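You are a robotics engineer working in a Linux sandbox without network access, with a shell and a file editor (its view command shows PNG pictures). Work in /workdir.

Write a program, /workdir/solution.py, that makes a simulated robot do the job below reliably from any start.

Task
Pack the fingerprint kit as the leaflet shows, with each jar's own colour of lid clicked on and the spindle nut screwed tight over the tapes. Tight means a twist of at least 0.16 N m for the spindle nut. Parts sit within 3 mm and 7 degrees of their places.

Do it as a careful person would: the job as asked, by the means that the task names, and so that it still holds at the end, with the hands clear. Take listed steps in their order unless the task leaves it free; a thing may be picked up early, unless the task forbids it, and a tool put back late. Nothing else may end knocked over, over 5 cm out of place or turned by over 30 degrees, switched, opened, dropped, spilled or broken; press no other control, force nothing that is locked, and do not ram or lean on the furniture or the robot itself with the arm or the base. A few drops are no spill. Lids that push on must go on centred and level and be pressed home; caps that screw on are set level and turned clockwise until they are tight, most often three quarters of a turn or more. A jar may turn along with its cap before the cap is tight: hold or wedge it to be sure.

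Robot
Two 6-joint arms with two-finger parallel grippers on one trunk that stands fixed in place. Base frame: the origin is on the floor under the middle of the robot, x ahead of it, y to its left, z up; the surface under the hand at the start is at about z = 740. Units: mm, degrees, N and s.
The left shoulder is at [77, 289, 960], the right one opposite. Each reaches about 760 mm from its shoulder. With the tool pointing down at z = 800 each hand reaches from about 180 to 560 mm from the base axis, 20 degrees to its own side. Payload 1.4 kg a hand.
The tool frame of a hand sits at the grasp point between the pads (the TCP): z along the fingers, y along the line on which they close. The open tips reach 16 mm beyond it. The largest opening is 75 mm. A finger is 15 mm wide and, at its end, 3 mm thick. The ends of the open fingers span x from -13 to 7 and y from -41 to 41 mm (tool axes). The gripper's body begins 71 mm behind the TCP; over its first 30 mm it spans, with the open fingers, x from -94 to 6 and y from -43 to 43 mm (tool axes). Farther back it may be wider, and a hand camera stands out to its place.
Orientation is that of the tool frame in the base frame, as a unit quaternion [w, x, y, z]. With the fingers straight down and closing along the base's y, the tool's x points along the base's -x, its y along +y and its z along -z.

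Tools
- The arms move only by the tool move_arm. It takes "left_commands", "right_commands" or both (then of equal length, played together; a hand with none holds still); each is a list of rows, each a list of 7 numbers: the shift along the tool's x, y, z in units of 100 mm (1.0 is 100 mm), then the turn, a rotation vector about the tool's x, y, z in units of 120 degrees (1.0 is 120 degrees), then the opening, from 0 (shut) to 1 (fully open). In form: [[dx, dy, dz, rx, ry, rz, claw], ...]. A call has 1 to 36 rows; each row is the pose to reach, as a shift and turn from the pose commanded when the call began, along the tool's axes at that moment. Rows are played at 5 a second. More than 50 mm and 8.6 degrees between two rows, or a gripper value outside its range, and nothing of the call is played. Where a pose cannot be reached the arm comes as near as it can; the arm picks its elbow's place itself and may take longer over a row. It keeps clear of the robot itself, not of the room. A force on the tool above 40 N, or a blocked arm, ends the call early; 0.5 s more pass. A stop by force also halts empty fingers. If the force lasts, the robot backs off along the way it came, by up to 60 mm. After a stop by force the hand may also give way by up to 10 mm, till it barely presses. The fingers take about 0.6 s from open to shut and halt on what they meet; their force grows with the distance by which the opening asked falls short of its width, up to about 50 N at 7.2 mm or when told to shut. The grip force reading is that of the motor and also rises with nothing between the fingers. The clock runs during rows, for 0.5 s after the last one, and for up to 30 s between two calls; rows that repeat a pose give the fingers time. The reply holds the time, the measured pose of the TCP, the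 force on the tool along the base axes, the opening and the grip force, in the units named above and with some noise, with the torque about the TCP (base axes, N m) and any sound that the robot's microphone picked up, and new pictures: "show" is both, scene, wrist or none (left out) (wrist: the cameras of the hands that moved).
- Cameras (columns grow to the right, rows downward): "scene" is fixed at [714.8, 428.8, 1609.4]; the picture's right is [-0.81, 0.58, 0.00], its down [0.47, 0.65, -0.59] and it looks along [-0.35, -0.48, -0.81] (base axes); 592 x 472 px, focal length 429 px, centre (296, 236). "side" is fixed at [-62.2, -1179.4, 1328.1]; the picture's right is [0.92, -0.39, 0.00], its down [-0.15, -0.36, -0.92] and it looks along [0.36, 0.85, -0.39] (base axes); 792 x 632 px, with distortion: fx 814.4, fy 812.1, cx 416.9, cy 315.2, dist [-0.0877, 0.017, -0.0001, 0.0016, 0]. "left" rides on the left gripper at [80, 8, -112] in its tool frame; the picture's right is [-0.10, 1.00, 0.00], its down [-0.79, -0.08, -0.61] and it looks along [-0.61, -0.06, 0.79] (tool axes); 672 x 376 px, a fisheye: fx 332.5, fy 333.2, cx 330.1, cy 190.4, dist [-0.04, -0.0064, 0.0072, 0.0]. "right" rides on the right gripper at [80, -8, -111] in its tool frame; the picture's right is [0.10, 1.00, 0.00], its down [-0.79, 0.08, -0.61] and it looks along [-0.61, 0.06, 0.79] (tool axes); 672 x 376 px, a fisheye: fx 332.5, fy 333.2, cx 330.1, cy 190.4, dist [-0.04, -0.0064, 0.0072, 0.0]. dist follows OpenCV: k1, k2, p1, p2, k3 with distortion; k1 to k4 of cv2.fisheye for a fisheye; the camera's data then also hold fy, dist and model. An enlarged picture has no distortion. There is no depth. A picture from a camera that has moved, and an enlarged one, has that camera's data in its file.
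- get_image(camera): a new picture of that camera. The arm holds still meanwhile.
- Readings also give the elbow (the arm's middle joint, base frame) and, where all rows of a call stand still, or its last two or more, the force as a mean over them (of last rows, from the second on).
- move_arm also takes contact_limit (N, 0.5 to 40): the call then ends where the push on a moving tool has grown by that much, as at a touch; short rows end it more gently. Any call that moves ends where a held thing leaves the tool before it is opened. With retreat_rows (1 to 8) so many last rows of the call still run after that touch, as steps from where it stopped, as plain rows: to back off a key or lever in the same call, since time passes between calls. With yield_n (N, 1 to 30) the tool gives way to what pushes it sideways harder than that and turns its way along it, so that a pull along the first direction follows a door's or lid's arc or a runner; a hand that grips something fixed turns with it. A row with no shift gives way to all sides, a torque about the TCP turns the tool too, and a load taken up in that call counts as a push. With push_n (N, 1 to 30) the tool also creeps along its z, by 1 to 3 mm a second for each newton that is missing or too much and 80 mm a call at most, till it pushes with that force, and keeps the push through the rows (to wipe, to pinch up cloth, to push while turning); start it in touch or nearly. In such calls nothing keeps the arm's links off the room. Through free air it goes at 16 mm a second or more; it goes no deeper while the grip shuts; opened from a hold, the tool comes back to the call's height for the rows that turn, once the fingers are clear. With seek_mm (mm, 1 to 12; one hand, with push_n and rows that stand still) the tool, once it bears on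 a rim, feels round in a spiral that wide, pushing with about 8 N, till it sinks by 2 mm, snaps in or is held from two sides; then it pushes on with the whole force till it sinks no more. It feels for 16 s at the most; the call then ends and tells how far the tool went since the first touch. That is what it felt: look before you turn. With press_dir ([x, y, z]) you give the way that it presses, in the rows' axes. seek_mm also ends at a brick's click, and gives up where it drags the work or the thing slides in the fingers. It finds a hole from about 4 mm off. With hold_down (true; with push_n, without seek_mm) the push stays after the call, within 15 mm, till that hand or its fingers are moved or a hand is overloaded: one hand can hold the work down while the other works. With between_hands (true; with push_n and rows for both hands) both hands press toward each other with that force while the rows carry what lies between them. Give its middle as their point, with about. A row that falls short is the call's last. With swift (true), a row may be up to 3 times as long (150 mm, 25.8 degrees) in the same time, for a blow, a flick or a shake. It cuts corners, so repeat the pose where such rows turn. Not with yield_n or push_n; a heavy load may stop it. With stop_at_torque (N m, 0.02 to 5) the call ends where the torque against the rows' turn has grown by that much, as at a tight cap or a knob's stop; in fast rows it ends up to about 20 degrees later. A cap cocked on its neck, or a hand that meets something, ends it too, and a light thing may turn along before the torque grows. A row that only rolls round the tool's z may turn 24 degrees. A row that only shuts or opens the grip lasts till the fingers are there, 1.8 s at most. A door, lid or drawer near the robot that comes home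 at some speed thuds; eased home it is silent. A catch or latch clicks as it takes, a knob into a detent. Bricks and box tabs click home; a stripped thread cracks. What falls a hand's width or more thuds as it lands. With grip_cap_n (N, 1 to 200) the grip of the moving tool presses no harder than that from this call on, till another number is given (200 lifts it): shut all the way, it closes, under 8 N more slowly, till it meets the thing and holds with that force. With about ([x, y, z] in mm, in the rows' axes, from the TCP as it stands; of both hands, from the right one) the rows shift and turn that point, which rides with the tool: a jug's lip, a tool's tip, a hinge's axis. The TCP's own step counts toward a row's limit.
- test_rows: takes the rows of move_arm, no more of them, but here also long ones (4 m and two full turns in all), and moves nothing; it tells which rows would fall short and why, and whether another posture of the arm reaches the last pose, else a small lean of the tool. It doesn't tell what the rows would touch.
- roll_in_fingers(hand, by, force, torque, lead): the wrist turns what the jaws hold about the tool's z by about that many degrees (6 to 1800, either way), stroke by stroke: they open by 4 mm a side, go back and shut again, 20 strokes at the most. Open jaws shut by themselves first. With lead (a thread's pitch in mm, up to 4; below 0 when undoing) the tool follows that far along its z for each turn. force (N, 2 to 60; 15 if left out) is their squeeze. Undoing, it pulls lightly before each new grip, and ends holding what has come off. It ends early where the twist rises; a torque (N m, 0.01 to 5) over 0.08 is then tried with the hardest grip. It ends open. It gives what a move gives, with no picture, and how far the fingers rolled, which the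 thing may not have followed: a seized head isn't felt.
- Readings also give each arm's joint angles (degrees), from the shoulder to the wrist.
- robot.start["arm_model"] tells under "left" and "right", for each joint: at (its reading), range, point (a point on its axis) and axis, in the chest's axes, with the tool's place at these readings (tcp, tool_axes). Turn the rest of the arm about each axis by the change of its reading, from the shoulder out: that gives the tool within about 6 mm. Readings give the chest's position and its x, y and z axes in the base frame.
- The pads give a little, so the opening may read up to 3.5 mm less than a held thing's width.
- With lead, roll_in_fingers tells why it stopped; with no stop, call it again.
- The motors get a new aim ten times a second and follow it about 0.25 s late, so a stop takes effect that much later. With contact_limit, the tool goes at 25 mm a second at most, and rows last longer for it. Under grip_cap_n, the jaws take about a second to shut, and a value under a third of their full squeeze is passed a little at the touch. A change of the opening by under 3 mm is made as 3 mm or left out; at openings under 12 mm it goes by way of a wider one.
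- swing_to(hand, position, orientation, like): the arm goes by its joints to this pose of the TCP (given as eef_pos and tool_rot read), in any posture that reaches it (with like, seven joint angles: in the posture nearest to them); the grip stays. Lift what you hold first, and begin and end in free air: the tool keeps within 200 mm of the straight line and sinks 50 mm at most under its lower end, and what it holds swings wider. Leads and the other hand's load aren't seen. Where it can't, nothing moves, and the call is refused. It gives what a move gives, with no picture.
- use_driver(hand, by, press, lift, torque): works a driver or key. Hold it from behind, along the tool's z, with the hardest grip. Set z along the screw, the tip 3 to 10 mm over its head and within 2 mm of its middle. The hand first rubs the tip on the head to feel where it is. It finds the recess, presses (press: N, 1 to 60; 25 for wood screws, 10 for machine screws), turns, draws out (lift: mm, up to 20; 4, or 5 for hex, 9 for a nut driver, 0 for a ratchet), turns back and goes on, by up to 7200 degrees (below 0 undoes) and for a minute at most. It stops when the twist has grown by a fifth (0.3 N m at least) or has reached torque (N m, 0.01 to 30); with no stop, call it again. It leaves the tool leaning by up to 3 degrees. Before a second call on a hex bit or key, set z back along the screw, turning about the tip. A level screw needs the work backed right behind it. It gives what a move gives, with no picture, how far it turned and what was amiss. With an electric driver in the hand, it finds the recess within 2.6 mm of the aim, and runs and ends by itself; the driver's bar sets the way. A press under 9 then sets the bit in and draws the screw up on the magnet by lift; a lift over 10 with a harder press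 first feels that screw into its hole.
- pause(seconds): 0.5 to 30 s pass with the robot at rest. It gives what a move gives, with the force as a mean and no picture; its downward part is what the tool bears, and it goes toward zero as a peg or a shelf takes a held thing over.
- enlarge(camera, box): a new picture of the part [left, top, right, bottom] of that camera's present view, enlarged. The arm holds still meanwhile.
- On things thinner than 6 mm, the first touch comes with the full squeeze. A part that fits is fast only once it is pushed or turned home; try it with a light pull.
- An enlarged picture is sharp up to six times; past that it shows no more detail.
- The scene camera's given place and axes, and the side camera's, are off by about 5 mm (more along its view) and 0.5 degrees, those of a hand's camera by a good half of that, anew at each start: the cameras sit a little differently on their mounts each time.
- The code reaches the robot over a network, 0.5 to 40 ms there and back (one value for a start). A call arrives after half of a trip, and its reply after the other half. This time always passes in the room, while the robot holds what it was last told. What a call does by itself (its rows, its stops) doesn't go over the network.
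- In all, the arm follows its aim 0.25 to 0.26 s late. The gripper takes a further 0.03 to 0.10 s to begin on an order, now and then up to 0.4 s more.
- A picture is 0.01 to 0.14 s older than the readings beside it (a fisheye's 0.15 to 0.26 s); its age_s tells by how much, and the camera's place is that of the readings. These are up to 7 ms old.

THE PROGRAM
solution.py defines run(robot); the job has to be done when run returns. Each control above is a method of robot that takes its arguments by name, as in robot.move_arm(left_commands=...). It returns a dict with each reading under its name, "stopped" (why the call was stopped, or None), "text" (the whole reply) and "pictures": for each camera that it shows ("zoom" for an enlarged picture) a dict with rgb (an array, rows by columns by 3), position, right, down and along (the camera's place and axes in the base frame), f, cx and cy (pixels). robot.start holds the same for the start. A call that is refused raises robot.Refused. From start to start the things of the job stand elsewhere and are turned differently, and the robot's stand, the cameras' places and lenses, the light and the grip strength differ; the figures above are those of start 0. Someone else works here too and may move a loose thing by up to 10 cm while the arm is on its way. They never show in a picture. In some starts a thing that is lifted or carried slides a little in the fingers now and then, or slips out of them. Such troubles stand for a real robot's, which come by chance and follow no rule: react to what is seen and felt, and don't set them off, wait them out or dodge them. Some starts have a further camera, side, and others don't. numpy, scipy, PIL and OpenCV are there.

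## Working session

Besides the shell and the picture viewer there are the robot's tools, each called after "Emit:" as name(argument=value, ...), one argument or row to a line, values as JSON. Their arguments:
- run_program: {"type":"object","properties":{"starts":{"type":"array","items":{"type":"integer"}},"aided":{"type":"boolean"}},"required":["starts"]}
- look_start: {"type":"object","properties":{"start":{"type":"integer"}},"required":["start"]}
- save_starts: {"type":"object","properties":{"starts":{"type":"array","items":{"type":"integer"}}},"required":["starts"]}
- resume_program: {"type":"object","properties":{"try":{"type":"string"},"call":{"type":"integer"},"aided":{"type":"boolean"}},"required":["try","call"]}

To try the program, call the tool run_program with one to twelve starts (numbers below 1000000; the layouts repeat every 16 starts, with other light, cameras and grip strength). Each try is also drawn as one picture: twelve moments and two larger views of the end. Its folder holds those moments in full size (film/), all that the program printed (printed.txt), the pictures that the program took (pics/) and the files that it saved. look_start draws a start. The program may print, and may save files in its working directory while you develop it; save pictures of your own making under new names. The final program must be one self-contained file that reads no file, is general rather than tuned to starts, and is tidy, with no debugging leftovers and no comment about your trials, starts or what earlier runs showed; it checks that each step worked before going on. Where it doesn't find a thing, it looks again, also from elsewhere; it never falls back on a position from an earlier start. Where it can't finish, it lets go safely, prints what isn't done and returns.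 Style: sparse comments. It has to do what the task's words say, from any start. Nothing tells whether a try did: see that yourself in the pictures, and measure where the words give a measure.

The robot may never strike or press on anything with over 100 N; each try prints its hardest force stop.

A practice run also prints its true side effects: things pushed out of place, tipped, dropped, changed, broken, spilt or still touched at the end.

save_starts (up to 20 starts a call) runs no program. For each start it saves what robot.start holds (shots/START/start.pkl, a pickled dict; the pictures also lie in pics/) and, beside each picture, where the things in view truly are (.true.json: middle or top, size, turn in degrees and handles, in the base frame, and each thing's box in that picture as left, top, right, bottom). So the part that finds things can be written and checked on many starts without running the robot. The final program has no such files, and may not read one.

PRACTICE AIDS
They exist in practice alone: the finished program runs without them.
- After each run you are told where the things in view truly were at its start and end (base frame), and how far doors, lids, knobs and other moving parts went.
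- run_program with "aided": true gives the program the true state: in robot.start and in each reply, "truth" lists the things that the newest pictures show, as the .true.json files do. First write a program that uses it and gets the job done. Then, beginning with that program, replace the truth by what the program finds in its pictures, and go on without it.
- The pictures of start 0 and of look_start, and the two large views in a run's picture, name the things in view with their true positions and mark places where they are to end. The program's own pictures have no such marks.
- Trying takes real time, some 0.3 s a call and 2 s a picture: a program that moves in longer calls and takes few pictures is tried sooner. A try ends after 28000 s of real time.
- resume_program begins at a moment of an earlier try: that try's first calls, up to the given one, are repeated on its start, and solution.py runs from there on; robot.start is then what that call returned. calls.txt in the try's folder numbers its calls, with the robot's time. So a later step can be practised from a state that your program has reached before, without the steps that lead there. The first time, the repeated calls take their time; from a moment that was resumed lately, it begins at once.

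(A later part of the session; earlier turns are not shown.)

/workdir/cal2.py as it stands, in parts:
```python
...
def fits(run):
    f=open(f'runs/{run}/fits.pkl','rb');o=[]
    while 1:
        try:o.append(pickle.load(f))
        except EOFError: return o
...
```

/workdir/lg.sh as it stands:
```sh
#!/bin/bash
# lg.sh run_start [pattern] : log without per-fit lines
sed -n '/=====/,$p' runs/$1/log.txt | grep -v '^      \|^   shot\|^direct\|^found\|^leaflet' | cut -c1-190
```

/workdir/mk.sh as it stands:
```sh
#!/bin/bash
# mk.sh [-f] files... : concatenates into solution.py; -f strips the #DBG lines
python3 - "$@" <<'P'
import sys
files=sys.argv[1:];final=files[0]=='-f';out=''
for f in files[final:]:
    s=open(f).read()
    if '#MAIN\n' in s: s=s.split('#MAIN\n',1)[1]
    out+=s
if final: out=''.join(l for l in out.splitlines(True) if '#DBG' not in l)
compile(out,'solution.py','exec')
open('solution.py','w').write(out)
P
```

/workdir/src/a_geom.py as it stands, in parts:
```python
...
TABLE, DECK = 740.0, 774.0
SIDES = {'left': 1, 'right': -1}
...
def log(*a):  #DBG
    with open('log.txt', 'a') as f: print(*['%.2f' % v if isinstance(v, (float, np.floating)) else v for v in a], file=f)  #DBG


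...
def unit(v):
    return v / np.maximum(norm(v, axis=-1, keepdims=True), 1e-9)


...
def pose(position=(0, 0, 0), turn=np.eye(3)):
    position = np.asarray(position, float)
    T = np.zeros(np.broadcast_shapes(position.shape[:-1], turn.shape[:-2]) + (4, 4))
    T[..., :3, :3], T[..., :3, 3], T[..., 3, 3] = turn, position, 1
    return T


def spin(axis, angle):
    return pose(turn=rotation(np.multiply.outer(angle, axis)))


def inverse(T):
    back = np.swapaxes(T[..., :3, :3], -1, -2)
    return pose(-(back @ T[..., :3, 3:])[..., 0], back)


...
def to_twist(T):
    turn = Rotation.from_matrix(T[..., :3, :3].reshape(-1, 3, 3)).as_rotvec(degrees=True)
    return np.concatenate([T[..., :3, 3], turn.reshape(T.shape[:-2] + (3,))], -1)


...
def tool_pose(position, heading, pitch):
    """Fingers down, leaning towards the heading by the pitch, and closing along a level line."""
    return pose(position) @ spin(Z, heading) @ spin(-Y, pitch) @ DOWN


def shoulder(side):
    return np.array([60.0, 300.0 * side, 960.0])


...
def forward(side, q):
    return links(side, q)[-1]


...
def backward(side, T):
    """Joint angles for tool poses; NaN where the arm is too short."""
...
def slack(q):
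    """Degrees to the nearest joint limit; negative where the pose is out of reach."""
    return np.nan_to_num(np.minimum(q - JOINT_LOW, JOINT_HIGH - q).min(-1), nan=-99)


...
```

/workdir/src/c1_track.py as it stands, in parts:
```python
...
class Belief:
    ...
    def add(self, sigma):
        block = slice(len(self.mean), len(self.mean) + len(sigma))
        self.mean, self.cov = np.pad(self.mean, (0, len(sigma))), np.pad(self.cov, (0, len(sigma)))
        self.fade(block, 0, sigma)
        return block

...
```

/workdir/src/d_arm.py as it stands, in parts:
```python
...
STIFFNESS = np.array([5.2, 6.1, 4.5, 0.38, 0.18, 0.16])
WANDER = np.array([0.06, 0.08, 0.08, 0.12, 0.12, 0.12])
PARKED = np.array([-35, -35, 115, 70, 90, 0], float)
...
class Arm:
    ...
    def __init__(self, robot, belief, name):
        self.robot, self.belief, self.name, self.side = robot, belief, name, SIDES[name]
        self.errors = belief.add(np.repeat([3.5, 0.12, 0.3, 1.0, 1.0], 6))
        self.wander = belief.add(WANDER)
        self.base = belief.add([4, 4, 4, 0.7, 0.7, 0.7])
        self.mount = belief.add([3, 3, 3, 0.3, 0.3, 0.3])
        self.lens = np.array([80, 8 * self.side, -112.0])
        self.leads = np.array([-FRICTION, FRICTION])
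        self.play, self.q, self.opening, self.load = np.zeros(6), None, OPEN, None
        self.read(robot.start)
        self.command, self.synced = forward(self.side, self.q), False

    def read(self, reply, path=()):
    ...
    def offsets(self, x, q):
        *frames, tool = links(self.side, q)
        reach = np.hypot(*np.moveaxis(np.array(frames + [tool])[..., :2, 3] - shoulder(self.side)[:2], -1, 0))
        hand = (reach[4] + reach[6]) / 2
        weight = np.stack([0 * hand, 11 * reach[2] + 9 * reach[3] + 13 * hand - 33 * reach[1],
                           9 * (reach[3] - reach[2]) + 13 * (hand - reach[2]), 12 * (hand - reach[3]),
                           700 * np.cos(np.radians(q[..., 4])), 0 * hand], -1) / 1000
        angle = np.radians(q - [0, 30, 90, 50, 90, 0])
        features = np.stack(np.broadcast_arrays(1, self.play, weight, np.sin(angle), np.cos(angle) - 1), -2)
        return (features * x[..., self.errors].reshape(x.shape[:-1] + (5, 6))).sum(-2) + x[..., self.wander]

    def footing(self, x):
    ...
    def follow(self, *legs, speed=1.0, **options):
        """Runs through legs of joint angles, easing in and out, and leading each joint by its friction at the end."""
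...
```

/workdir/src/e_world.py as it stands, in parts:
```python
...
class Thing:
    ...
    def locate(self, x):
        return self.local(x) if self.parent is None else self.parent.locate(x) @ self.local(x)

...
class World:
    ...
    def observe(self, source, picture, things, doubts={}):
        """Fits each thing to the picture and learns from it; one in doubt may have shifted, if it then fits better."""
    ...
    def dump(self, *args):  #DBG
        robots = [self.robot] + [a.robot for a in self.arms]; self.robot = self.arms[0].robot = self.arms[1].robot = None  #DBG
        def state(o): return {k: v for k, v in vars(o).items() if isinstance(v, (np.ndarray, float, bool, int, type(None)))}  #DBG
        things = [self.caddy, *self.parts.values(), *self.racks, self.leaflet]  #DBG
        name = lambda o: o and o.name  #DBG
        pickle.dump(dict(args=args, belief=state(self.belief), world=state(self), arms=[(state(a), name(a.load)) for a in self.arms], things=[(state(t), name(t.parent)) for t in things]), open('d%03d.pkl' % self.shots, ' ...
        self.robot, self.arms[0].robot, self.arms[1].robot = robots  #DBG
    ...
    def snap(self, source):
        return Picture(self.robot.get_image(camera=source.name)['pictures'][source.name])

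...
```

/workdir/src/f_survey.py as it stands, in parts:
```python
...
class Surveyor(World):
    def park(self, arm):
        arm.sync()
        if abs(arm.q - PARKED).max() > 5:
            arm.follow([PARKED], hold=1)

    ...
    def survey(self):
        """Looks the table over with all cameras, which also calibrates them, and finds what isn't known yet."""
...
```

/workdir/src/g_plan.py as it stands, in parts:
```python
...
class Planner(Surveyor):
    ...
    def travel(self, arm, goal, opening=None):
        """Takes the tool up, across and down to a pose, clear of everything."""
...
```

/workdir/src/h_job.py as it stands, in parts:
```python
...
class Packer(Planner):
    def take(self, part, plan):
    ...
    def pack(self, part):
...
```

```bash
cd /workdir
cat > ed.py <<'P'
def sub(f,a,b,n=1):
    f='src/'+f if not f.startswith(('src','exp')) else f
    s=open(f).read(); assert a in s,(f,a); open(f,'w').write(s.replace(a,b) if n==0 else s.replace(a,b,n))
P
python3 - <<'P'
from ed import sub
sub('d_arm.py',"WANDER = np.array","BACKLASH = np.array([0.137, 0.055, 0.015, 0.08, 0.04, 0.04])\nSAG = np.array([0, 0.035, 0.045, 0.3, 0.6, 0])\nWANDER = np.array")
sub('d_arm.py',"belief.add(np.repeat([3.5, 0.12, 0.3, 1.0, 1.0], 6))","belief.add(np.r_[1, 1, 1, 3.5, 3, 3, 0.02 + BACKLASH / 4, 0.03 + SAG / 4, np.full(6, 0.3)])")
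sub('d_arm.py',"belief.add([4, 4, 4, 0.7, 0.7, 0.7])","belief.add([10, 6, 6, 0.3, 0.9, 0.3])")
sub('d_arm.py',"""        angle = np.radians(q - [0, 30, 90, 50, 90, 0])
        features = np.stack(np.broadcast_arrays(1, self.play, weight, np.sin(angle), np.cos(angle) - 1), -2)
        return (features * x[..., self.errors].reshape(x.shape[:-1] + (5, 6))).sum(-2) + x[..., self.wander]
""","""        stretch = np.maximum(50 - q[..., 2:3], 0) / 10
        features = np.stack(np.broadcast_arrays(1, self.play, weight, stretch), -2)
        learnt = (features * x[..., self.errors].reshape(x.shape[:-1] + (4, 6))).sum(-2)
        return SAG * weight - BACKLASH * self.play + learnt + x[..., self.wander]
""")
P
rm -f v/world*.pkl; (python3 off.py 0 1 2 3 4 5 6 7 > v/o1.txt 2>&1 &  python3 off.py 8 9 10 11 12 13 14 15 > v/o2.txt 2>&1; wait); cat v/o1.txt v/o2.txt; rm -f log.txt
```

```text
0  bjar:R5/7 wjar:L-5/8 rjar:L10/8 blid:L-5/9 wlid:L-0/9 rlid:L15/11 wcar:R-10/1 bcar:R-0/1 ibox:R-5/2 ltap:R-10/7 utap:R-15/5 snut:L20/8 tor:R-0/1 lou:R10/2 obru:L-5/0 ibru:L-0/0 wan:L-5/0 7s
1  bjar:L30/10 wjar:L-5/8 rjar:L-5/8 blid:L40/15 wlid:L15/10 rlid:L10/9 wcar:R25/5 bcar:R25/5 ibox:R30/6 ltap:R-5/5 utap:R-0/3 snut:R10/7 tor:R-5/2 lou:R5/1 obru:L45/8 ibru:L40/7 wan:L30/5 5s
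2  bjar:L-5/7 wjar:L-5/8 rjar:R-5/7 blid:L35/13 wlid:L10/10 rlid:R35/13 wcar:R10/2 bcar:R15/2 ibox:R10/2 ltap:R30/7 utap:R5/3 snut:R5/7 tor:R20/3 lou:R-0/2 obru:L20/2 ibru:L25/3 wan:L35/8 6s
3  bjar:L-10/7 wjar:R-0/7 rjar:L-0/8 blid:L-5/9 wlid:L-5/9 rlid:R-5/9 wcar:R-15/1 bcar:R-0/1 ibox:R-0/1 ltap:R-5/5 utap:R-5/3 snut:R30/10 tor:R-5/0 lou:R-5/2 obru:L-0/0 ibru:L5/0 wan:L-0/1 8s
4  bjar:R-5/7 wjar:L30/10 rjar:L-10/8 blid:R-0/9 wlid:L30/12 rlid:R10/10 wcar:R15/3 bcar:R20/4 ibox:R30/6 ltap:R10/5 utap:R10/3 snut:R10/7 tor:R-5/1 lou:R10/2 obru:L40/7 ibru:L30/5 wan:L-15/3 8s
5  bjar:R50/16 wjar:L40/13 rjar:L40/13 blid:L50/19 wlid:R30/12 rlid:L35/13 wcar:R50/12 bcar:R-5/14>L25/5 ibox:R-0/14>L25/5 ltap:R35/8 utap:L5/3 snut:R50/21 tor:R20/3 lou:R25/5 obru:L45/8 ibru:L35/6 wan:L35/6 8s
BAD ['upper tape']
6  bjar:L-5/8 wjar:L-5/8 rjar:L-5/7 blid:L-10/9 wlid:L-5/9 rlid:L-5/9 wcar:R-10/1 bcar:R-0/1 ibox:R-0/1 ltap:R-15/5 utap:R-5/3 snut:R-5/7 tor:R-0/1 lou:R5/2 obru:L-5/0 ibru:L-0/0 wan:L-0/0 9s
7  bjar:L35/12 wjar:L25/10 rjar:L-5/8 blid:R5/9 wlid:L25/12 rlid:L35/13 wcar:R-5/0 bcar:R-0/1 ibox:R10/2 ltap:R-5/5 utap:R-5/3 snut:R-5/7 tor:R30/5 lou:R10/2 obru:L40/7 ibru:L30/4 wan:L-15/3 8s
8  bjar:L25/10 wjar:L10/8 rjar:L-5/8 blid:L25/11 wlid:L-5/10 rlid:L-5/9 wcar:R-0/1 bcar:R-0/1 ibox:R-0/1 ltap:R5/5 utap:R-5/3 snut:R-5/7 tor:R-10/0 lou:R-0/4 obru:L30/5 ibru:L20/2 wan:L-10/1 7s
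9  bjar:L25/10 wjar:L30/11 rjar:L-5/7 blid:L-10/9 wlid:L-5/9 rlid:L40/16 wcar:R-5/2 bcar:R10/2 ibox:R10/2 ltap:R-5/5 utap:R-5/3 snut:R20/8 tor:R-5/0 lou:R30/6 obru:L20/2 ibru:L15/2 wan:L-5/2 6s
10  bjar:L-5/8 wjar:L-5/8 rjar:L-5/8 blid:L10/10 wlid:L5/9 rlid:L-10/10 wcar:R15/3 bcar:R10/2 ibox:R5/1 ltap:R-5/5 utap:R-5/3 snut:L-5/7 tor:L-0/1 lou:R5/2 obru:L25/3 ibru:L20/2 wan:L-5/1 7s
11  bjar:R-0/7 wjar:L5/7 rjar:L-5/8 blid:L15/10 wlid:L5/9 rlid:L-5/9 wcar:R20/4 bcar:R30/7 ibox:R35/9 ltap:R-10/7 utap:R20/5 snut:R-15/9 tor:R5/1 lou:R10/2 obru:L-5/1 ibru:L5/0 wan:L-10/1 8s
12  bjar:L35/13 wjar:L-10/8 rjar:L25/10 blid:L5/10 wlid:L15/11 rlid:R-5/10 wcar:R-0/0 bcar:R-0/1 ibox:R-0/0 ltap:R5/5 utap:R5/3 snut:R10/7 tor:R-5/2 lou:R5/2 obru:L35/6 ibru:L30/6 wan:L40/10 5s
BAD ['black cards']
13  bjar:L-5/7 wjar:L-5/8 rjar:L-5/8 blid:L50/22 wlid:L5/9 rlid:L40/15 wcar:R15/2 bcar:R10/2 ibox:R-0/2 ltap:R20/6 utap:R20/5 snut:FAIL tor:R40/7 lou:R30/6 obru:L25/3 ibru:L25/3 wan:L-25/7 9s
14  bjar:L-10/9 wjar:L-5/7 rjar:L-5/8 blid:L-5/9 wlid:L30/13 rlid:L5/10 wcar:R-5/1 bcar:R-0/1 ibox:R-0/1 ltap:R-5/5 utap:R-5/3 snut:R-5/7 tor:R20/3 lou:R5/2 obru:L5/0 ibru:L10/1 wan:L10/1 8s
15  bjar:L-5/8 wjar:R-0/7 rjar:L40/13 blid:L-10/11 wlid:L-5/9 rlid:R-5/9 wcar:R-10/1 bcar:R-0/1 ibox:R-0/1 ltap:R-5/5 utap:R-5/3 snut:R-10/7 tor:R-5/1 lou:R-15/1 obru:L-0/0 ibru:L5/0 wan:L-0/1 7s
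```

```bash
cd /workdir && cat > exp_nut.py <<'P'
from h_job import *
#MAIN
class P2(Packer):
    def screw(self, arm, part): raise RuntimeError('at nut')
def run(robot):
    w=P2(robot);w.survey()
    for name in ('lower tape','upper tape'):
        part=w.parts[name];log('=====',part.name);w.dump();w.pack(part)
    part=w.parts['spindle nut'];log('=====',part.name);w.dump()
    plan=w.plan(part);w.take(part,plan);w.dump(plan.arm.name,plan.grasp)
P
./mk.sh src/[a-h]*.py exp_nut.py
```

```text
(no output)
```

Emit:
run_program(
  starts=[0,2],
)

```text
start 0: the program ran to its end; ended at 186 s after 93 calls; force stops 0; side effects: fk nut is still touched; picture: runs/022_start0/film.png
truly, at the start (base frame, mm): kit caddy middle [383.0, -36.0, 788.0], turned 5.0 degrees; powder jar middle [244.0, 143.0, 763.0], turned -52.0 degrees; powder jar middle [378.0, 354.0, 763.0], turned -165.0 degrees; powder jar middle [554.0, 276.0, 763.0], turned 99.0 degrees; powder brush middle [454.0, 245.0, 813.0], turned -94.0 degrees; powder brush middle [447.0, 141.0, 813.0], turned -94.0 degrees; magnetic wand middle [451.0, 193.0, 797.0], turned -94.0 degrees; card pack middle [407.0, -379.0, 781.0], turned -120.0 degrees; card pack middle [383.0, -421.0, 781.0], turned -120.0 degrees; ink box middle [431.0, -337.0, 781.0], turned -120.0 degrees; ultraviolet torch middle [553.0, -347.0, 783.0], turned 137.0 degrees; brass loupe middle [547.0, -223.0, 762.0], turned -136.0 degrees; lifting tape roll middle [271.0, -316.0, 752.0], turned 0.0 degrees; lifting tape roll middle [232.0, -424.0, 752.0], turned -110.0 degrees; jar lid middle [370.0, 265.0, 747.0], turned 87.0 degrees; jar lid middle [360.0, 162.0, 747.0], turned -32.0 degrees
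truly, at the end (base frame, mm): kit caddy middle [383.0, -36.0, 788.0], turned 5.0 degrees; powder jar middle [244.0, 143.0, 763.0], turned -52.0 degrees; powder jar middle [378.0, 354.0, 763.0], turned -165.0 degrees; powder jar middle [554.0, 276.0, 763.0], turned 99.0 degrees; powder brush middle [454.0, 245.0, 813.0], turned -94.0 degrees; powder brush middle [447.0, 141.0, 813.0], turned -94.0 degrees; magnetic wand middle [451.0, 193.0, 797.0], turned -94.0 degrees; card pack middle [407.0, -379.0, 781.0], turned -120.0 degrees; card pack middle [383.0, -421.0, 781.0], turned -120.0 degrees; ink box middle [431.0, -337.0, 781.0], turned -120.0 degrees; ultraviolet torch middle [553.0, -347.0, 783.0], turned 137.0 degrees; brass loupe middle [547.0, -223.0, 762.0], turned -136.0 degrees; lifting tape roll middle [503.0, 15.0, 786.0], turned 138.0 degrees; lifting tape roll middle [503.0, 15.0, 810.0], turned 100.0 degrees; jar lid middle [370.0, 265.0, 747.0], turned 87.0 degrees; jar lid middle [360.0, 162.0, 747.0], turned -32.0 degrees

start 2: the program ran to its end; ended at 164 s after 88 calls; force stops 0; side effects: fk nut is still touched; picture: runs/022_start2/film.png
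truly, at the start (base frame, mm): kit caddy middle [481.0, -86.0, 788.0], turned -87.0 degrees; powder jar middle [310.0, -34.0, 763.0], turned -91.0 degrees; powder jar middle [380.0, 157.0, 763.0], turned 69.0 degrees; powder jar middle [332.0, 50.0, 763.0], turned -22.0 degrees; powder brush middle [573.0, 254.0, 813.0], turned -109.0 degrees; powder brush middle [538.0, 156.0, 813.0], turned -109.0 degrees; magnetic wand middle [556.0, 205.0, 797.0], turned -109.0 degrees; card pack middle [551.0, -418.0, 781.0], turned -88.0 degrees; card pack middle [553.0, -466.0, 781.0], turned -88.0 degrees; ink box middle [550.0, -370.0, 781.0], turned -88.0 degrees; ultraviolet torch middle [547.0, -546.0, 783.0], turned -129.0 degrees; brass loupe middle [322.0, -279.0, 762.0], turned -85.0 degrees; lifting tape roll middle [661.0, -351.0, 752.0], turned 177.0 degrees; lifting tape roll middle [452.0, -401.0, 752.0], turned 12.0 degrees; jar lid middle [629.0, 52.0, 747.0], turned -69.0 degrees; jar lid middle [295.0, 241.0, 747.0], turned -149.0 degrees
truly, at the end (base frame, mm): kit caddy middle [481.0, -86.0, 788.0], turned -87.0 degrees; powder jar middle [310.0, -34.0, 763.0], turned -91.0 degrees; powder jar middle [380.0, 157.0, 763.0], turned 69.0 degrees; powder jar middle [332.0, 50.0, 763.0], turned -22.0 degrees; powder brush middle [573.0, 254.0, 813.0], turned -109.0 degrees; powder brush middle [538.0, 156.0, 813.0], turned -109.0 degrees; magnetic wand middle [556.0, 205.0, 797.0], turned -109.0 degrees; card pack middle [551.0, -418.0, 781.0], turned -88.0 degrees; card pack middle [553.0, -466.0, 781.0], turned -88.0 degrees; ink box middle [550.0, -370.0, 781.0], turned -88.0 degrees; ultraviolet torch middle [547.0, -546.0, 783.0], turned -129.0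 degrees; brass loupe middle [322.0, -279.0, 762.0], turned -85.0 degrees; lifting tape roll middle [527.0, -208.0, 786.0], turned -151.0 degrees; lifting tape roll middle [527.0, -209.0, 810.0], turned 76.0 degrees; jar lid middle [629.0, 52.0, 747.0], turned -69.0 degrees; jar lid middle [295.0, 241.0, 747.0], turned -149.0 degrees
```

```bash
cd /workdir; ./lg.sh 022_start0; ./lg.sh 022_start2; tail -3 runs/022_start0/calls.txt runs/022_start2/calls.txt; ls runs/022_start0/d*.pkl runs/022_start2/d*.pkl
```

```text
===== lower tape
plan lower tape 6.14 right Grip(width=54, tips=5, heading=None) pitch -10.00 heading 12.00 site None q [  0.43  26.25 132.55  27.05  91.37 -13.2 ]
  travel right [ 267.57 -314.14  809.88] via 809.88 800.00 short 8.73
  colour 0.50
    lower [-0.67  0.38 -0.11] dq [-0.43  2.69  1.97 -4.64  0.    0.  ] err [ 0.05  0.01 -0.15  0.04 -0.    0.26]
  colour 0.16
    lower [ 0.43  0.22 -0.72] dq [-0.08  5.55  1.38 -6.99  0.    0.  ] err [-0.1  -0.25  0.12  0.11  0.01 -0.01]
  gripped 52.40 off [ 1.32  0.35  1.78 -0.15  0.08  0.2 ]
  in hand [ 2.62  0.46  1.47 -0.04 -0.4   0.22] 52.40
  bring 1 4.53 148.97 [  44.17   63.81   50.74   57.91   98.76 -106.92]
  travel right [499.58  15.52 881.58] via 814.45 440.00 short 2.00
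  align [-6.05  1.59 84.74] 0.81 +- [0.32 0.2  0.24 0.26 0.28 1.46]
    lower [-0.94  0.24 -2.26] dq [-0.43 -0.05  5.3  -5.56  0.    0.  ] err [-0.08 -0.01 -0.53  0.35  0.02  0.12]
  align [-1.11 -0.36 59.15] 0.50 +- [0.17 0.13 0.2  0.19 0.2  1.46]
    lower [-0.37  0.2   0.06] dq [-0.   -0.22  1.89 -1.92  0.    0.  ] err [-0.12 -0.31  0.63 -0.48  0.03 -0.1 ]
  entered [-0.45 -0.02 41.48] 42 force [ 8.9  8.4 -0.6]
  down [ 0.48 -0.85 -1.83] force [5.3 5.6 4.4]
  seated True [-0.3  -0.48 -0.88] 0.26 caddy [378.29 -35.33 774.18]
===== upper tape
plan upper tape 4.74 right Grip(width=54, tips=5, heading=None) pitch -10.00 heading -60.00 site None q [-44.57  24.85 133.11  27.21  87.81  14.01]
  travel right [ 227.35 -424.91  809.82] via 859.82 800.00 short 2.00
  colour 0.56
    lower [0.11 0.69 0.46] dq [-0.39  3.44  1.59 -5.26  0.    0.  ] err [-0.21  0.28 -0.21  0.09  0.01  0.01]
  colour 0.49
    lower [ 0.08  0.65 -0.79] dq [-0.41  5.78  1.24 -6.93  0.    0.  ] err [-0.22 -0.06 -0.19  0.31 -0.    0.19]
  gripped 52.70 off [ 1.49 -0.11  2.05 -0.01  0.09 -0.18]
  in hand [ 0.04 -1.28  2.15  0.04 -0.32 -0.17] 52.70
  bring 1 2.06 149.37 [  44.24   61.54   49.48   60.94   98.5  -106.86]
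  travel right [498.    15.72 880.88] via 814.38 360.00 short 2.00
  align [-2.58  4.05 63.88] 0.25 +- [0.13 0.2  0.23 0.24 0.25 0.82]
    lower [-0.4   0.23 -1.99] dq [-0.26 -1.51  8.76 -6.92  0.    0.  ] err [-0.04 -0.21  0.2   0.02  0.08 -0.18]
  align [ 1.63 -1.95 37.83] 0.24 +- [0.1  0.15 0.19 0.21 0.19 0.82]
    lower [ 1.39 -1.15  0.48] dq [ 0.37 -0.5   3.03 -2.49  0.    0.  ] err [ 0.   -0.55  1.22 -0.73  0.08 -0.12]
    lower [-0.94 -0.42 -0.31] dq [ 0.07 -0.44  2.85 -2.49  0.    0.  ] err [-0.01 -0.25  0.49 -0.44  0.06  0.01]
  entered [-0.12  0.32 19.07] 18 force [ 8.   7.5 -0.9]
  down [-0.17 -0.   -1.68] force [-0.6  0.7  3.1]
  seated True [-1.07 -0.34 -0.92] 0.11 caddy [378.29 -35.34 774.18]
===== spindle nut
plan spindle nut 5.93 left Grip(width=36, tips=4, heading=None) pitch 20.00 heading -60.00 site None q [63.04 64.61 55.16 41.46 91.39  5.59]
  travel right [ 203.4  -394.87 1036.95] via 870.79 800.00 short 11.65
  travel left [ 294.63 -182.43  804.92] via 829.92 440.00 short 4.75
  colour 0.77
    lower [-1.83  0.91 -0.03] dq [-0.15  1.83  1.18 -2.56  0.    0.  ] err [ 0.08  0.37 -0.72  0.46  0.05 -0.15]
  colour 0.74
    lower [ 0.05  1.07 -0.15] dq [-0.05  2.44  0.98 -3.45  0.    0.  ] err [ 0.08  0.24 -0.5   0.26 -0.03 -0.06]
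  gripped 34.40 off [-1.87  0.8   1.42  0.25 -0.31 -0.34]
  in hand [-0.12  0.04  0.87  0.29 -0.33 -0.21] 34.40
===== lower tape
plan lower tape 7.21 right Grip(width=54, tips=5, heading=None) pitch 30.00 heading -24.00 site None q [-3.5  65.43 54.88 25.05 99.55 14.76]
  travel right [ 657.02 -354.29  810.55] via 835.55 800.00 short 11.36
  colour 0.53
    lower [5.72 1.09 2.37] dq [-0.96  4.99 -5.92 -0.05  0.   -0.75] err [-0.   -0.51  1.16  0.1  -0.05  0.11]
  colour 0.61
    lower [-0.75 -1.24 -0.42] dq [-0.11  2.61  1.47 -3.26  0.    0.  ] err [ 0.11  0.13 -0.43  0.45  0.02  0.03]
  gripped 52.80 off [ 1.78 -1.61  2.3   0.04  0.15 -0.27]
  in hand [-0.03  0.59  3.92 -0.08 -0.32 -0.13] 52.80
  bring 1 11.69 9.09 [ 11.46  34.94 105.15   3.99  90.51  -0.82]
  travel right [ 524.75 -213.06  879.37] via 911.60 540.00 short 2.00
  align [ 3.55 -0.05 89.98] 0.42 +- [0.34 0.17 0.24 0.17 0.17 1.88]
    lower [-0.73 -1.33 -0.06] dq [ 0.47  2.02  3.73 -6.17  0.    0.  ] err [ 0.06  0.01  0.14 -0.28  0.    0.14]
  align [ 2.25  0.26 63.71] 0.13 +- [0.3  0.14 0.2  0.16 0.17 1.92]
    lower [-0.32  0.73 -0.95] dq [ 0.3   1.11  0.95 -1.94  0.    0.  ] err [-0.1  -0.04 -0.16  0.28 -0.07 -0.11]
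  entered [-0.66 -1.11 41.76] 42 force [-1.1 -0.9  1.6]
  down [-0.63 -2.85 -1.49] force [-2.   0.   9.1]
  seated True [-0.28 -1.25  0.39] 0.25 caddy [480.   -89.52 773.72]
===== upper tape
plan upper tape 3.25 right Grip(width=54, tips=5, heading=None) pitch -0.00 heading -84.00 site None q [-21.28  42.71  96.98  34.64  89.76  59.43]
  travel right [ 449.16 -405.34  809.97] via 809.97 360.00 short 2.00
  colour 0.57
    lower [-1.76  0.24  1.62] dq [ 0.14  2.84  1.25 -4.    0.    0.  ] err [ 0.08  0.29 -0.06 -0.24  0.01  0.1 ]
  colour 0.50
    lower [-0.39  0.19 -0.66] dq [ 0.01  3.83  1.43 -5.49  0.    0.  ] err [ 0.13 -0.2   0.25 -0.26 -0.01 -0.07]
  gripped 53.00 off [-0.48  1.08  1.01  0.08 -0.34  0.12]
  in hand [ 0.96  1.23  1.1   0.3  -0.16  0.04] 53.00
  bring 1 0.31 -21.08 [ 8.57 57.86 54.17 62.08 89.43 26.22]
  travel right [ 527.93 -213.91  881.64] via 812.83 360.00 short 2.00
  align [ -5.15 -16.53  64.17] 0.20 +- [0.18 0.3  0.3  0.26 0.23 0.82]
    lower [-0.85  3.38 -0.09] dq [-0.93  6.18 -6.38 -0.35  0.    0.  ] err [-0.11  0.34 -0.77  0.66 -0.02 -0.07]
  align [-4.02 -2.34 38.89] 0.09 +- [0.12 0.2  0.24 0.22 0.18 0.82]
    lower [0.41 0.41 0.09] dq [-0.5   0.89  0.57 -1.32  0.    0.  ] err [-0.04  0.1  -0.21  0.21  0.05 -0.05]
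  entered [ 0.86 -1.2  11.42] 18 force [13.4  2.5 -1.3]
  down [ 1.85 -1.2  -0.58] force [-7.9 -1.1  3.7]
  seated True [ 0.3  -0.75 -0.12] 0.48 caddy [496.33 -93.32 773.74]
===== spindle nut
plan spindle nut 7.50 right Grip(width=36, tips=4, heading=None) pitch 5.00 heading 24.00 site None q [ -2.82  40.55 100.66  28.69  87.07 -29.68]
  travel right [ 448.73 -331.6   804.29] via 804.29 440.00 short 3.17
  colour 0.74
    lower [ 0.71 -1.01  0.61] dq [ 0.21  2.34  1.44 -3.89  0.    0.  ] err [-0.16 -0.01  0.    0.14  0.12 -0.01]
  colour 0.76
    lower [-1.29  0.56 -0.38] dq [ 0.14  3.17  1.32 -4.08  0.    0.  ] err [ 0.27  0.36 -0.73  0.69  0.16 -0.  ]
  gripped 34.70 off [-1.13 -0.44  1.53  0.14 -0.33 -0.06]
  in hand [-0.1  -0.41  1.57 -0.06  0.18 -0.02] 34.70
runs/022_start0/d035.pkl
runs/022_start0/d041.pkl
runs/022_start0/d047.pkl
runs/022_start0/d050.pkl
runs/022_start2/d035.pkl
runs/022_start2/d041.pkl
runs/022_start2/d047.pkl
runs/022_start2/d050.pkltail: option used in invalid context -- 3
```

```bash
cd /workdir && sed -n '/===== upper/,/===== spindle/p' runs/022_start2/log.txt | cut -c1-170 | grep -v "right \(torch\|loupe\|.*card\|ink\|.*lid\|.*jar\)"; cat > t10.py <<'P'
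from cal2 import *
import sys
run=sys.argv[1];a=sys.argv[2];side=SIDES[a];C=pose([*map(float,sys.argv[3:5]),DECK])@spin(Z,float(sys.argv[5]))
for d in fits(run):
  if d['arm']==a and d['thing']=='caddy':
    R=forward(side,d['q']);T=C@inverse(d['pose'])@inverse(inverse(R)@d['nominal']);sw=spin(Z,side*d['q'][0])[:3,:3]
    e=T[:3,3]-R[:3,3];rot=to_twist(T@inverse(R))[3:]
    print(d['shot'],d['count'],d['q'].round(0),R[:3,3].round(0),'e',e.round(1),'plane',(sw@e).round(1),'rot',(sw@rot).round(1),'dq',(backward(side,T)-d['q']).round(1),(inverse(R)@d['nominal'])[:3,3].round(1))
P
python3 t10.py 022_start2 right 481 -86 -87
```

```text
===== upper tape
direct 3.25
plan upper tape 3.25 right Grip(width=54, tips=5, heading=None) pitch -0.00 heading -84.00 site None q [-21.28  42.71  96.98  34.64  89.76  59.43]
  travel right [ 449.16 -405.34  809.97] via 809.97 360.00 short 2.00
      right upper tape ok share 0.77 n 116 shown 1.00 sur 2.22 [-1.01  1.07 -1.45  0.07  0.23  0.06]
      right upper tape ok share 0.75 n 114 shown 1.00 sur 2.03 [-1.01  1.07 -1.4  -0.08  0.21  0.01]
      right spindle nut NO share 0.79 n 11 shown 0.26 sur 1.89 [ 0.34 -0.15 -0.05  0.06 -0.   -0.21]
   shot 42 t 126.90
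  colour 0.57
    lower [-1.76  0.24  1.62] dq [ 0.14  2.84  1.25 -4.    0.    0.  ] err [ 0.08  0.29 -0.06 -0.24  0.01  0.1 ]
      right upper tape ok share 0.87 n 131 shown 1.00 sur 0.50 [-0.29  0.05 -0.04 -0.03  0.05  0.  ]
      right spindle nut NO share 0.75 n 12 shown 0.30 sur 2.21 [ 0.3  -0.02  0.04  0.04  0.03 -0.17]
   shot 43 t 128.80
  colour 0.50
    lower [-0.39  0.19 -0.66] dq [ 0.01  3.83  1.43 -5.49  0.    0.  ] err [ 0.13 -0.2   0.25 -0.26 -0.01 -0.07]
  gripped 53.00 off [-0.48  1.08  1.01  0.08 -0.34  0.12]
      right upper tape ok share 0.95 n 126 shown 0.87 sur 2.69 [ 1.06  0.67  0.08 -0.03 -0.16 -0.16]
      right spindle nut NO share 0.93 n 14 shown 0.38 sur 0.60 [ 0.35  0.02  0.34  0.01 -0.06 -0.  ]
   shot 44 t 134.70
  in hand [ 0.96  1.23  1.1   0.3  -0.16  0.04] 53.00
  bring 1 0.31 -21.08 [ 8.57 57.86 54.17 62.08 89.43 26.22]
  travel right [ 527.93 -213.91  881.64] via 812.83 360.00 short 2.00
      right caddy NO share 0.08 n 16 shown 0.31 sur 2.48 [ 2.52 -0.05 -2.45 -0.21 -0.39 -0.29]
      right caddy ok share 0.83 n 203 shown 0.31 sur 4.78 [ 7.36 17.28 -0.96  2.37 -0.35 -0.79]
      right caddy ok share 0.99 n 245 shown 0.31 sur 2.79 [ 7.19 17.45  0.32  0.25 -0.1  -0.92]
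      right upper tape NO share 0.47 n 68 shown 0.96 sur 3.83 [-0.07 -0.52  0.23  0.02  0.07  0.01]
      right upper tape ok share 0.88 n 126 shown 0.96 sur 2.85 [-0.49 -0.67  0.1  -0.08 -0.09  0.06]
      right lower tape ok share 0.92 n 48 shown 0.34 sur 2.69 [ 0.75 -0.22 -0.49  0.   -0.37  0.06]
   shot 45 t 140.50
  align [ -5.15 -16.53  64.17] 0.20 +- [0.18 0.3  0.3  0.26 0.23 0.82]
    lower [-0.85  3.38 -0.09] dq [-0.93  6.18 -6.38 -0.35  0.    0.  ] err [-0.11  0.34 -0.77  0.66 -0.02 -0.07]
      right caddy ok share 0.97 n 218 shown 0.32 sur 1.82 [ 0.67  2.21 -0.27  0.06 -0.07 -0.21]
      right upper tape ok share 0.87 n 115 shown 0.89 sur 1.35 [-0.03 -0.17 -0.04 -0.04 -0.01  0.  ]
      right lower tape ok share 0.92 n 57 shown 0.42 sur 1.22 [ 0.09 -0.06  0.09 -0.   -0.01  0.02]
   shot 46 t 142.70
  align [-4.02 -2.34 38.89] 0.09 +- [0.12 0.2  0.24 0.22 0.18 0.82]
    lower [0.41 0.41 0.09] dq [-0.5   0.89  0.57 -1.32  0.    0.  ] err [-0.04  0.1  -0.21  0.21  0.05 -0.05]
  entered [ 0.86 -1.2  11.42] 18 force [13.4  2.5 -1.3]
  down [ 1.85 -1.2  -0.58] force [-7.9 -1.1  3.7]
      right caddy ok share 0.90 n 235 shown 0.39 sur 1.73 [-0.93  0.38  0.32 -0.06  0.15  0.13]
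      right lower tape ok share 0.78 n 29 shown 0.25 sur 1.36 [ 0.16  0.   -0.07 -0.05 -0.08  0.01]
      right upper tape ok share 0.56 n 83 shown 0.87 sur 2.15 [1.46 0.31 0.39 0.19 0.08 0.  ]
      right upper tape ok share 0.57 n 85 shown 0.87 sur 0.77 [ 1.56  0.4   0.47  0.36 -0.2   0.  ]
   shot 47 t 152.00
  seated True [ 0.3  -0.75 -0.12] 0.48 caddy [496.33 -93.32 773.74]
===== spindle nut
16 302 [ -7.  -8. 115.  73.  90.  -7.] [ 250. -331.  965.] e [-2.5  2.8  1.5] plane [-2.9  2.4  1.5] rot [-1.1  5.1 -3.5] dq [ 0.6  4.2 -3.   4.   0.9  4.1] [  79.5   -8.2 -112.4]
17 441 [36.  9. 97. 69. 89. 12.] [ 292. -120.  969.] e [  0.1 -14.7  -0.5] plane [ -8.5 -12.   -0.5] rot [-1.3  6.  -3.1] dq [-1.7  3.7 -3.6  5.9  1.5  1.3] [  79.8   -8.3 -112.1]
18 443 [ 46.   5. 109.  29.  90.  -2.] [335. -12. 957.] e [  4.  -22.3 -16.6] plane [-13.4 -18.3 -16.6] rot [ 0.1  6.7 -3.5] dq [-2.6  3.1 -2.2  5.8  0.5  0.7] [  79.4   -8.7 -111.8]
19 341 [ 48.  30.  79.  72. 102. -65.] [370. -67. 936.] e [  8.4 -18.9   0.2] plane [ -8.3 -18.9   0.2] rot [-1.7  4.8 -3.1] dq [-2.2  3.8 -4.8  6.   1.7  1. ] [  80.8   -8.1 -112.1]
20 343 [14. 26. 79. 69. 89. 71.] [ 436. -161.  952.] e [-3.7 -4.9 -4.8] plane [-4.8 -3.9 -4.8] rot [-1.1  6.5 -2.8] dq [-0.2  5.  -6.6  8.   1.2  2.6] [  79.    -7.6 -112.1]
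21 588 [-3. 33. 68. 65. 89. -5.] [ 491. -321.  950.] e [-7.5  2.7 -3.2] plane [-7.6  2.4 -3.2] rot [-0.4  6.1 -3.1] dq [ 0.4  5.1 -7.5  8.5  1.   3.4] [  79.3   -8.6 -112. ]
22 298 [-17.  23.  84.  67.  90. -95.] [ 433. -455.  949.] e [-2.9  6.6 -4.4] plane [-4.7  5.5 -4.4] rot [ 0.   5.3 -3.2] dq [ 0.9  4.7 -6.   6.6  0.1  4.1] [  80.2   -8.8 -111.8]
23 557 [-37.   9.  97.  69.  90. -30.] [ 286. -495.  968.] e [-0.2 17.1 -1.3] plane [-10.3  13.6  -1.3] rot [-0.1  5.7 -2.9] dq [ 2.1  3.3 -3.   5.4  0.2  5.1] [  79.3   -8.1 -112.2]
39 393 [11. 26. 96. 22. 91. -0.] [ 529. -209.  895.] e [ -5.1  -5.8 -12.7] plane [ -6.2  -4.7 -12.7] rot [ 0.6  5.9 -3.2] dq [-0.5  3.9 -5.1  7.2  1.   2.6] [  79.6   -8.4 -111.6]
40 351 [ 12.  28. 100.  16.  91.  -0.] [ 529. -205.  868.] e [ -4.8  -8.  -12.8] plane [ -6.3  -6.8 -12.8] rot [ 0.5  5.9 -3.4] dq [-0.7  3.7 -5.   7.3  1.   2.5] [  79.3   -8.4 -111.9]
41 409 [ 12.  30. 102.  14.  91.  -1.] [ 527. -203.  852.] e [ -5.   -8.2 -14. ] plane [ -6.6  -7.  -14. ] rot [ 0.5  5.9 -3.4] dq [-0.7  3.8 -5.   7.2  1.   2.5] [  79.2   -8.4 -111.8]
45 245 [ 9. 56. 43. 75. 90. 26.] [ 529. -208.  886.] e [-19.4   2.   -3.1] plane [-18.9   4.9  -3.1] rot [-0.8  6.5 -2.4] dq [ 0.7  3.5 -5.3  8.3  0.9  3.1] [  79.3   -8.1 -112.1]
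46 218 [ 8. 62. 37. 74. 90. 26.] [ 547. -213.  862.] e [-23.8   6.1  -3.8] plane [-22.8   9.2  -3.8] rot [-0.8  7.1 -2. ] dq [ 1.2  3.7 -5.8  9.2  0.9  3.1] [  79.1   -8.1 -112. ]
47 235 [ 7. 64. 30. 78. 90. 26.] [ 551. -218.  872.] e [-25.1   6.9  -4.9] plane [-24.1  10.   -4.9] rot [-0.7  7.3 -2. ] dq [ 1.2  4.6 -7.2 10.   0.8  3.2] [  79.5   -8.  -112. ]
48 440 [ -3.  35.  98.  37.  87. -30.] [ 455. -334.  808.] e [-6.4  1.6 -1.9] plane [-6.4  1.3 -1.9] rot [-0.6  5.9 -3.3] dq [ 0.3  4.1 -6.2  8.   1.   3.5] [  79.5   -8.6 -111.5]
49 435 [ -2.  37. 100.  33.  87. -30.] [ 456. -331.  788.] e [-5.8 -1.  -0.7] plane [-5.7 -1.3 -0.7] rot [-0.6  5.6 -3.5] dq [-0.1  3.6 -6.1  7.9  1.   3.3] [  79.8   -8.4 -112.1]
50 435 [ -3.  37. 100.  33.  87. -30.] [ 455. -330.  791.] e [-6.   0.1 -2.4] plane [-6.  -0.2 -2.4] rot [-0.6  5.7 -3.4] dq [ 0.1  3.9 -6.   7.7  1.   3.4] [  79.6   -8.5 -112.2]
```

```bash
cd /workdir && cat > exp_cal.py <<'P'
from h_job import *
#MAIN
def run(robot):
    w=Packer(robot);w.survey()
    for arm in w.arms:
      for aim,zz in (((520,-200),880),((520,-60),900)) if arm.name=='right' else (((480,20),890),):
        out=np.r_[aim,0]-shoulder(arm.side)*[1,1,0];hd=np.degrees(np.arctan2(out[1],out[0]));first=True
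        for r in np.arange(400,620,4.):
            T=tool_pose(shoulder(arm.side)*[1,1,0]+unit(out)*r+zz*Z,hd+20*-arm.side,0)
            q=backward(arm.side,T)
            if slack(q)<1 or q[2]>80 or (not first and last-q[2]<2.5): continue
            last=q[2]
            if first: w.travel(arm,arm.locate(w.belief.mean,q));first=False
            arm.follow([q],hold=2);log('POSE',arm.name,arm.q)
            w.observe(arm,w.snap(arm),[w.caddy],{w.caddy:[(arm.wander,4*WANDER),(arm.wander,12*WANDER)]})
      arm.follow([arm.q+[0,-20,30,-10,0,0]]);w.park(arm)
P
./mk.sh src/[a-h]*.py exp_cal.py
```

```text
(no output)
```

Emit:
run_program(
  starts=[2,18,34,50],
)

```text
start 2: the program ran to its end; ended at 166 s after 111 calls; force stops 0; side effects: none; picture: runs/023_start2/film.png
truly, at the start (base frame, mm): kit caddy middle [481.0, -86.0, 788.0], turned -87.0 degrees; powder jar middle [310.0, -34.0, 763.0], turned -91.0 degrees; powder jar middle [380.0, 157.0, 763.0], turned 69.0 degrees; powder jar middle [332.0, 50.0, 763.0], turned -22.0 degrees; powder brush middle [573.0, 254.0, 813.0], turned -109.0 degrees; powder brush middle [538.0, 156.0, 813.0], turned -109.0 degrees; magnetic wand middle [556.0, 205.0, 797.0], turned -109.0 degrees; card pack middle [551.0, -418.0, 781.0], turned -88.0 degrees; card pack middle [553.0, -466.0, 781.0], turned -88.0 degrees; ink box middle [550.0, -370.0, 781.0], turned -88.0 degrees; ultraviolet torch middle [547.0, -546.0, 783.0], turned -129.0 degrees; brass loupe middle [322.0, -279.0, 762.0], turned -85.0 degrees; lifting tape roll middle [661.0, -351.0, 752.0], turned 177.0 degrees; lifting tape roll middle [452.0, -401.0, 752.0], turned 12.0 degrees; jar lid middle [629.0, 52.0,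 747.0], turned -69.0 degrees; jar lid middle [295.0, 241.0, 747.0], turned -149.0 degrees
truly, at the end (base frame, mm): kit caddy middle [481.0, -86.0, 788.0], turned -87.0 degrees; powder jar middle [310.0, -34.0, 763.0], turned -91.0 degrees; powder jar middle [380.0, 157.0, 763.0], turned 69.0 degrees; powder jar middle [332.0, 50.0, 763.0], turned -22.0 degrees; powder brush middle [573.0, 254.0, 813.0], turned -109.0 degrees; powder brush middle [538.0, 156.0, 813.0], turned -109.0 degrees; magnetic wand middle [556.0, 205.0, 797.0], turned -109.0 degrees; card pack middle [551.0, -418.0, 781.0], turned -88.0 degrees; card pack middle [553.0, -466.0, 781.0], turned -88.0 degrees; ink box middle [550.0, -370.0, 781.0], turned -88.0 degrees; ultraviolet torch middle [547.0, -546.0, 783.0], turned -129.0 degrees; brass loupe middle [322.0, -279.0, 762.0], turned -85.0 degrees; lifting tape roll middle [661.0, -351.0, 752.0], turned 177.0 degrees; lifting tape roll middle [452.0, -401.0, 752.0], turned 12.0 degrees; jar lid middle [629.0, 52.0, 747.0], turned -69.0 degrees; jar lid middle [295.0, 241.0, 747.0], turned -149.0 degrees

start 18: the program ran to its end; ended at 166 s after 111 calls; force stops 0; side effects: none; picture: runs/023_start18/film.png
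truly, at the start (base frame, mm): kit caddy middle [481.0, -86.0, 788.0], turned -87.0 degrees; powder jar middle [310.0, -34.0, 763.0], turned -91.0 degrees; powder jar middle [380.0, 157.0, 763.0], turned 69.0 degrees; powder jar middle [332.0, 50.0, 763.0], turned -22.0 degrees; powder brush middle [573.0, 254.0, 813.0], turned -109.0 degrees; powder brush middle [538.0, 156.0, 813.0], turned -109.0 degrees; magnetic wand middle [556.0, 205.0, 797.0], turned -109.0 degrees; card pack middle [551.0, -418.0, 781.0], turned -88.0 degrees; card pack middle [553.0, -466.0, 781.0], turned -88.0 degrees; ink box middle [550.0, -370.0, 781.0], turned -88.0 degrees; ultraviolet torch middle [547.0, -546.0, 783.0], turned -129.0 degrees; brass loupe middle [322.0, -279.0, 762.0], turned -85.0 degrees; lifting tape roll middle [661.0, -351.0, 752.0], turned 177.0 degrees; lifting tape roll middle [452.0, -401.0, 752.0], turned 12.0 degrees; jar lid middle [629.0, 52.0, 747.0], turned -69.0 degrees; jar lid middle [295.0, 241.0, 747.0], turned -149.0 degrees
truly, at the end (base frame, mm): kit caddy middle [481.0, -86.0, 788.0], turned -87.0 degrees; powder jar middle [310.0, -34.0, 763.0], turned -91.0 degrees; powder jar middle [380.0, 157.0, 763.0], turned 69.0 degrees; powder jar middle [332.0, 50.0, 763.0], turned -22.0 degrees; powder brush middle [573.0, 254.0, 813.0], turned -109.0 degrees; powder brush middle [538.0, 156.0, 813.0], turned -109.0 degrees; magnetic wand middle [556.0, 205.0, 797.0], turned -109.0 degrees; card pack middle [551.0, -418.0, 781.0], turned -88.0 degrees; card pack middle [553.0, -466.0, 781.0], turned -88.0 degrees; ink box middle [550.0, -370.0, 781.0], turned -88.0 degrees; ultraviolet torch middle [547.0, -546.0, 783.0], turned -129.0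 degrees; brass loupe middle [322.0, -279.0, 762.0], turned -85.0 degrees; lifting tape roll middle [661.0, -351.0, 752.0], turned 177.0 degrees; lifting tape roll middle [452.0, -401.0, 752.0], turned 12.0 degrees; jar lid middle [629.0, 52.0, 747.0], turned -69.0 degrees; jar lid middle [295.0, 241.0, 747.0], turned -149.0 degrees

start 34: the program ran to its end; ended at 170 s after 111 calls; force stops 0; side effects: none; picture: runs/023_start34/film.png
truly, at the start (base frame, mm): kit caddy middle [481.0, -86.0, 788.0], turned -87.0 degrees; powder jar middle [310.0, -34.0, 763.0], turned -91.0 degrees; powder jar middle [380.0, 157.0, 763.0], turned 69.0 degrees; powder jar middle [332.0, 50.0, 763.0], turned -22.0 degrees; powder brush middle [573.0, 254.0, 813.0], turned -109.0 degrees; powder brush middle [538.0, 156.0, 813.0], turned -109.0 degrees; magnetic wand middle [556.0, 205.0, 797.0], turned -109.0 degrees; card pack middle [551.0, -418.0, 781.0], turned -88.0 degrees; card pack middle [553.0, -466.0, 781.0], turned -88.0 degrees; ink box middle [550.0, -370.0, 781.0], turned -88.0 degrees; ultraviolet torch middle [547.0, -546.0, 783.0], turned -129.0 degrees; brass loupe middle [322.0, -279.0, 762.0], turned -85.0 degrees; lifting tape roll middle [661.0, -351.0, 752.0], turned 177.0 degrees; lifting tape roll middle [452.0, -401.0, 752.0], turned 12.0 degrees; jar lid middle [629.0, 52.0, 747.0], turned -69.0 degrees; jar lid middle [295.0, 241.0, 747.0], turned -149.0 degrees
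truly, at the end (base frame, mm): kit caddy middle [481.0, -86.0, 788.0], turned -87.0 degrees; powder jar middle [310.0, -34.0, 763.0], turned -91.0 degrees; powder jar middle [380.0, 157.0, 763.0], turned 69.0 degrees; powder jar middle [332.0, 50.0, 763.0], turned -22.0 degrees; powder brush middle [573.0, 254.0, 813.0], turned -109.0 degrees; powder brush middle [538.0, 156.0, 813.0], turned -109.0 degrees; magnetic wand middle [556.0, 205.0, 797.0], turned -109.0 degrees; card pack middle [551.0, -418.0, 781.0], turned -88.0 degrees; card pack middle [553.0, -466.0, 781.0], turned -88.0 degrees; ink box middle [550.0, -370.0, 781.0], turned -88.0 degrees; ultraviolet torch middle [547.0, -546.0, 783.0], turned -129.0 degrees; brass loupe middle [322.0, -279.0, 762.0], turned -85.0 degrees; lifting tape roll middle [661.0, -351.0, 752.0], turned 177.0 degrees; lifting tape roll middle [452.0, -401.0, 752.0], turned 12.0 degrees; jar lid middle [629.0, 52.0, 747.0], turned -69.0 degrees; jar lid middle [295.0, 241.0, 747.0], turned -149.0 degrees

start 50: the program ran to its end; ended at 173 s after 111 calls; force stops 0; side effects: none; picture: runs/023_start50/film.png
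truly, at the start (base frame, mm): kit caddy middle [481.0, -86.0, 788.0], turned -87.0 degrees; powder jar middle [310.0, -34.0, 763.0], turned -91.0 degrees; powder jar middle [380.0, 157.0, 763.0], turned 69.0 degrees; powder jar middle [332.0, 50.0, 763.0], turned -22.0 degrees; powder brush middle [573.0, 254.0, 813.0], turned -109.0 degrees; powder brush middle [538.0, 156.0, 813.0], turned -109.0 degrees; magnetic wand middle [556.0, 205.0, 797.0], turned -109.0 degrees; card pack middle [551.0, -418.0, 781.0], turned -88.0 degrees; card pack middle [553.0, -466.0, 781.0], turned -88.0 degrees; ink box middle [550.0, -370.0, 781.0], turned -88.0 degrees; ultraviolet torch middle [547.0, -546.0, 783.0], turned -129.0 degrees; brass loupe middle [322.0, -279.0, 762.0], turned -85.0 degrees; lifting tape roll middle [661.0, -351.0, 752.0], turned 177.0 degrees; lifting tape roll middle [452.0, -401.0, 752.0], turned 12.0 degrees; jar lid middle [629.0, 52.0, 747.0], turned -69.0 degrees; jar lid middle [295.0, 241.0, 747.0], turned -149.0 degrees
truly, at the end (base frame, mm): kit caddy middle [454.0, -127.0, 788.0], turned -86.0 degrees; powder jar middle [310.0, -34.0, 763.0], turned -91.0 degrees; powder jar middle [380.0, 157.0, 763.0], turned 69.0 degrees; powder jar middle [332.0, 50.0, 763.0], turned -22.0 degrees; powder brush middle [573.0, 254.0, 813.0], turned -109.0 degrees; powder brush middle [538.0, 156.0, 813.0], turned -109.0 degrees; magnetic wand middle [556.0, 205.0, 797.0], turned -109.0 degrees; card pack middle [551.0, -418.0, 781.0], turned -88.0 degrees; card pack middle [553.0, -466.0, 781.0], turned -88.0 degrees; ink box middle [550.0, -370.0, 781.0], turned -88.0 degrees; ultraviolet torch middle [547.0, -546.0, 783.0], turned -129.0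 degrees; brass loupe middle [322.0, -279.0, 762.0], turned -85.0 degrees; lifting tape roll middle [661.0, -351.0, 752.0], turned 177.0 degrees; lifting tape roll middle [452.0, -401.0, 752.0], turned 12.0 degrees; jar lid middle [629.0, 52.0, 747.0], turned -69.0 degrees; jar lid middle [295.0, 241.0, 747.0], turned -149.0 degrees
```

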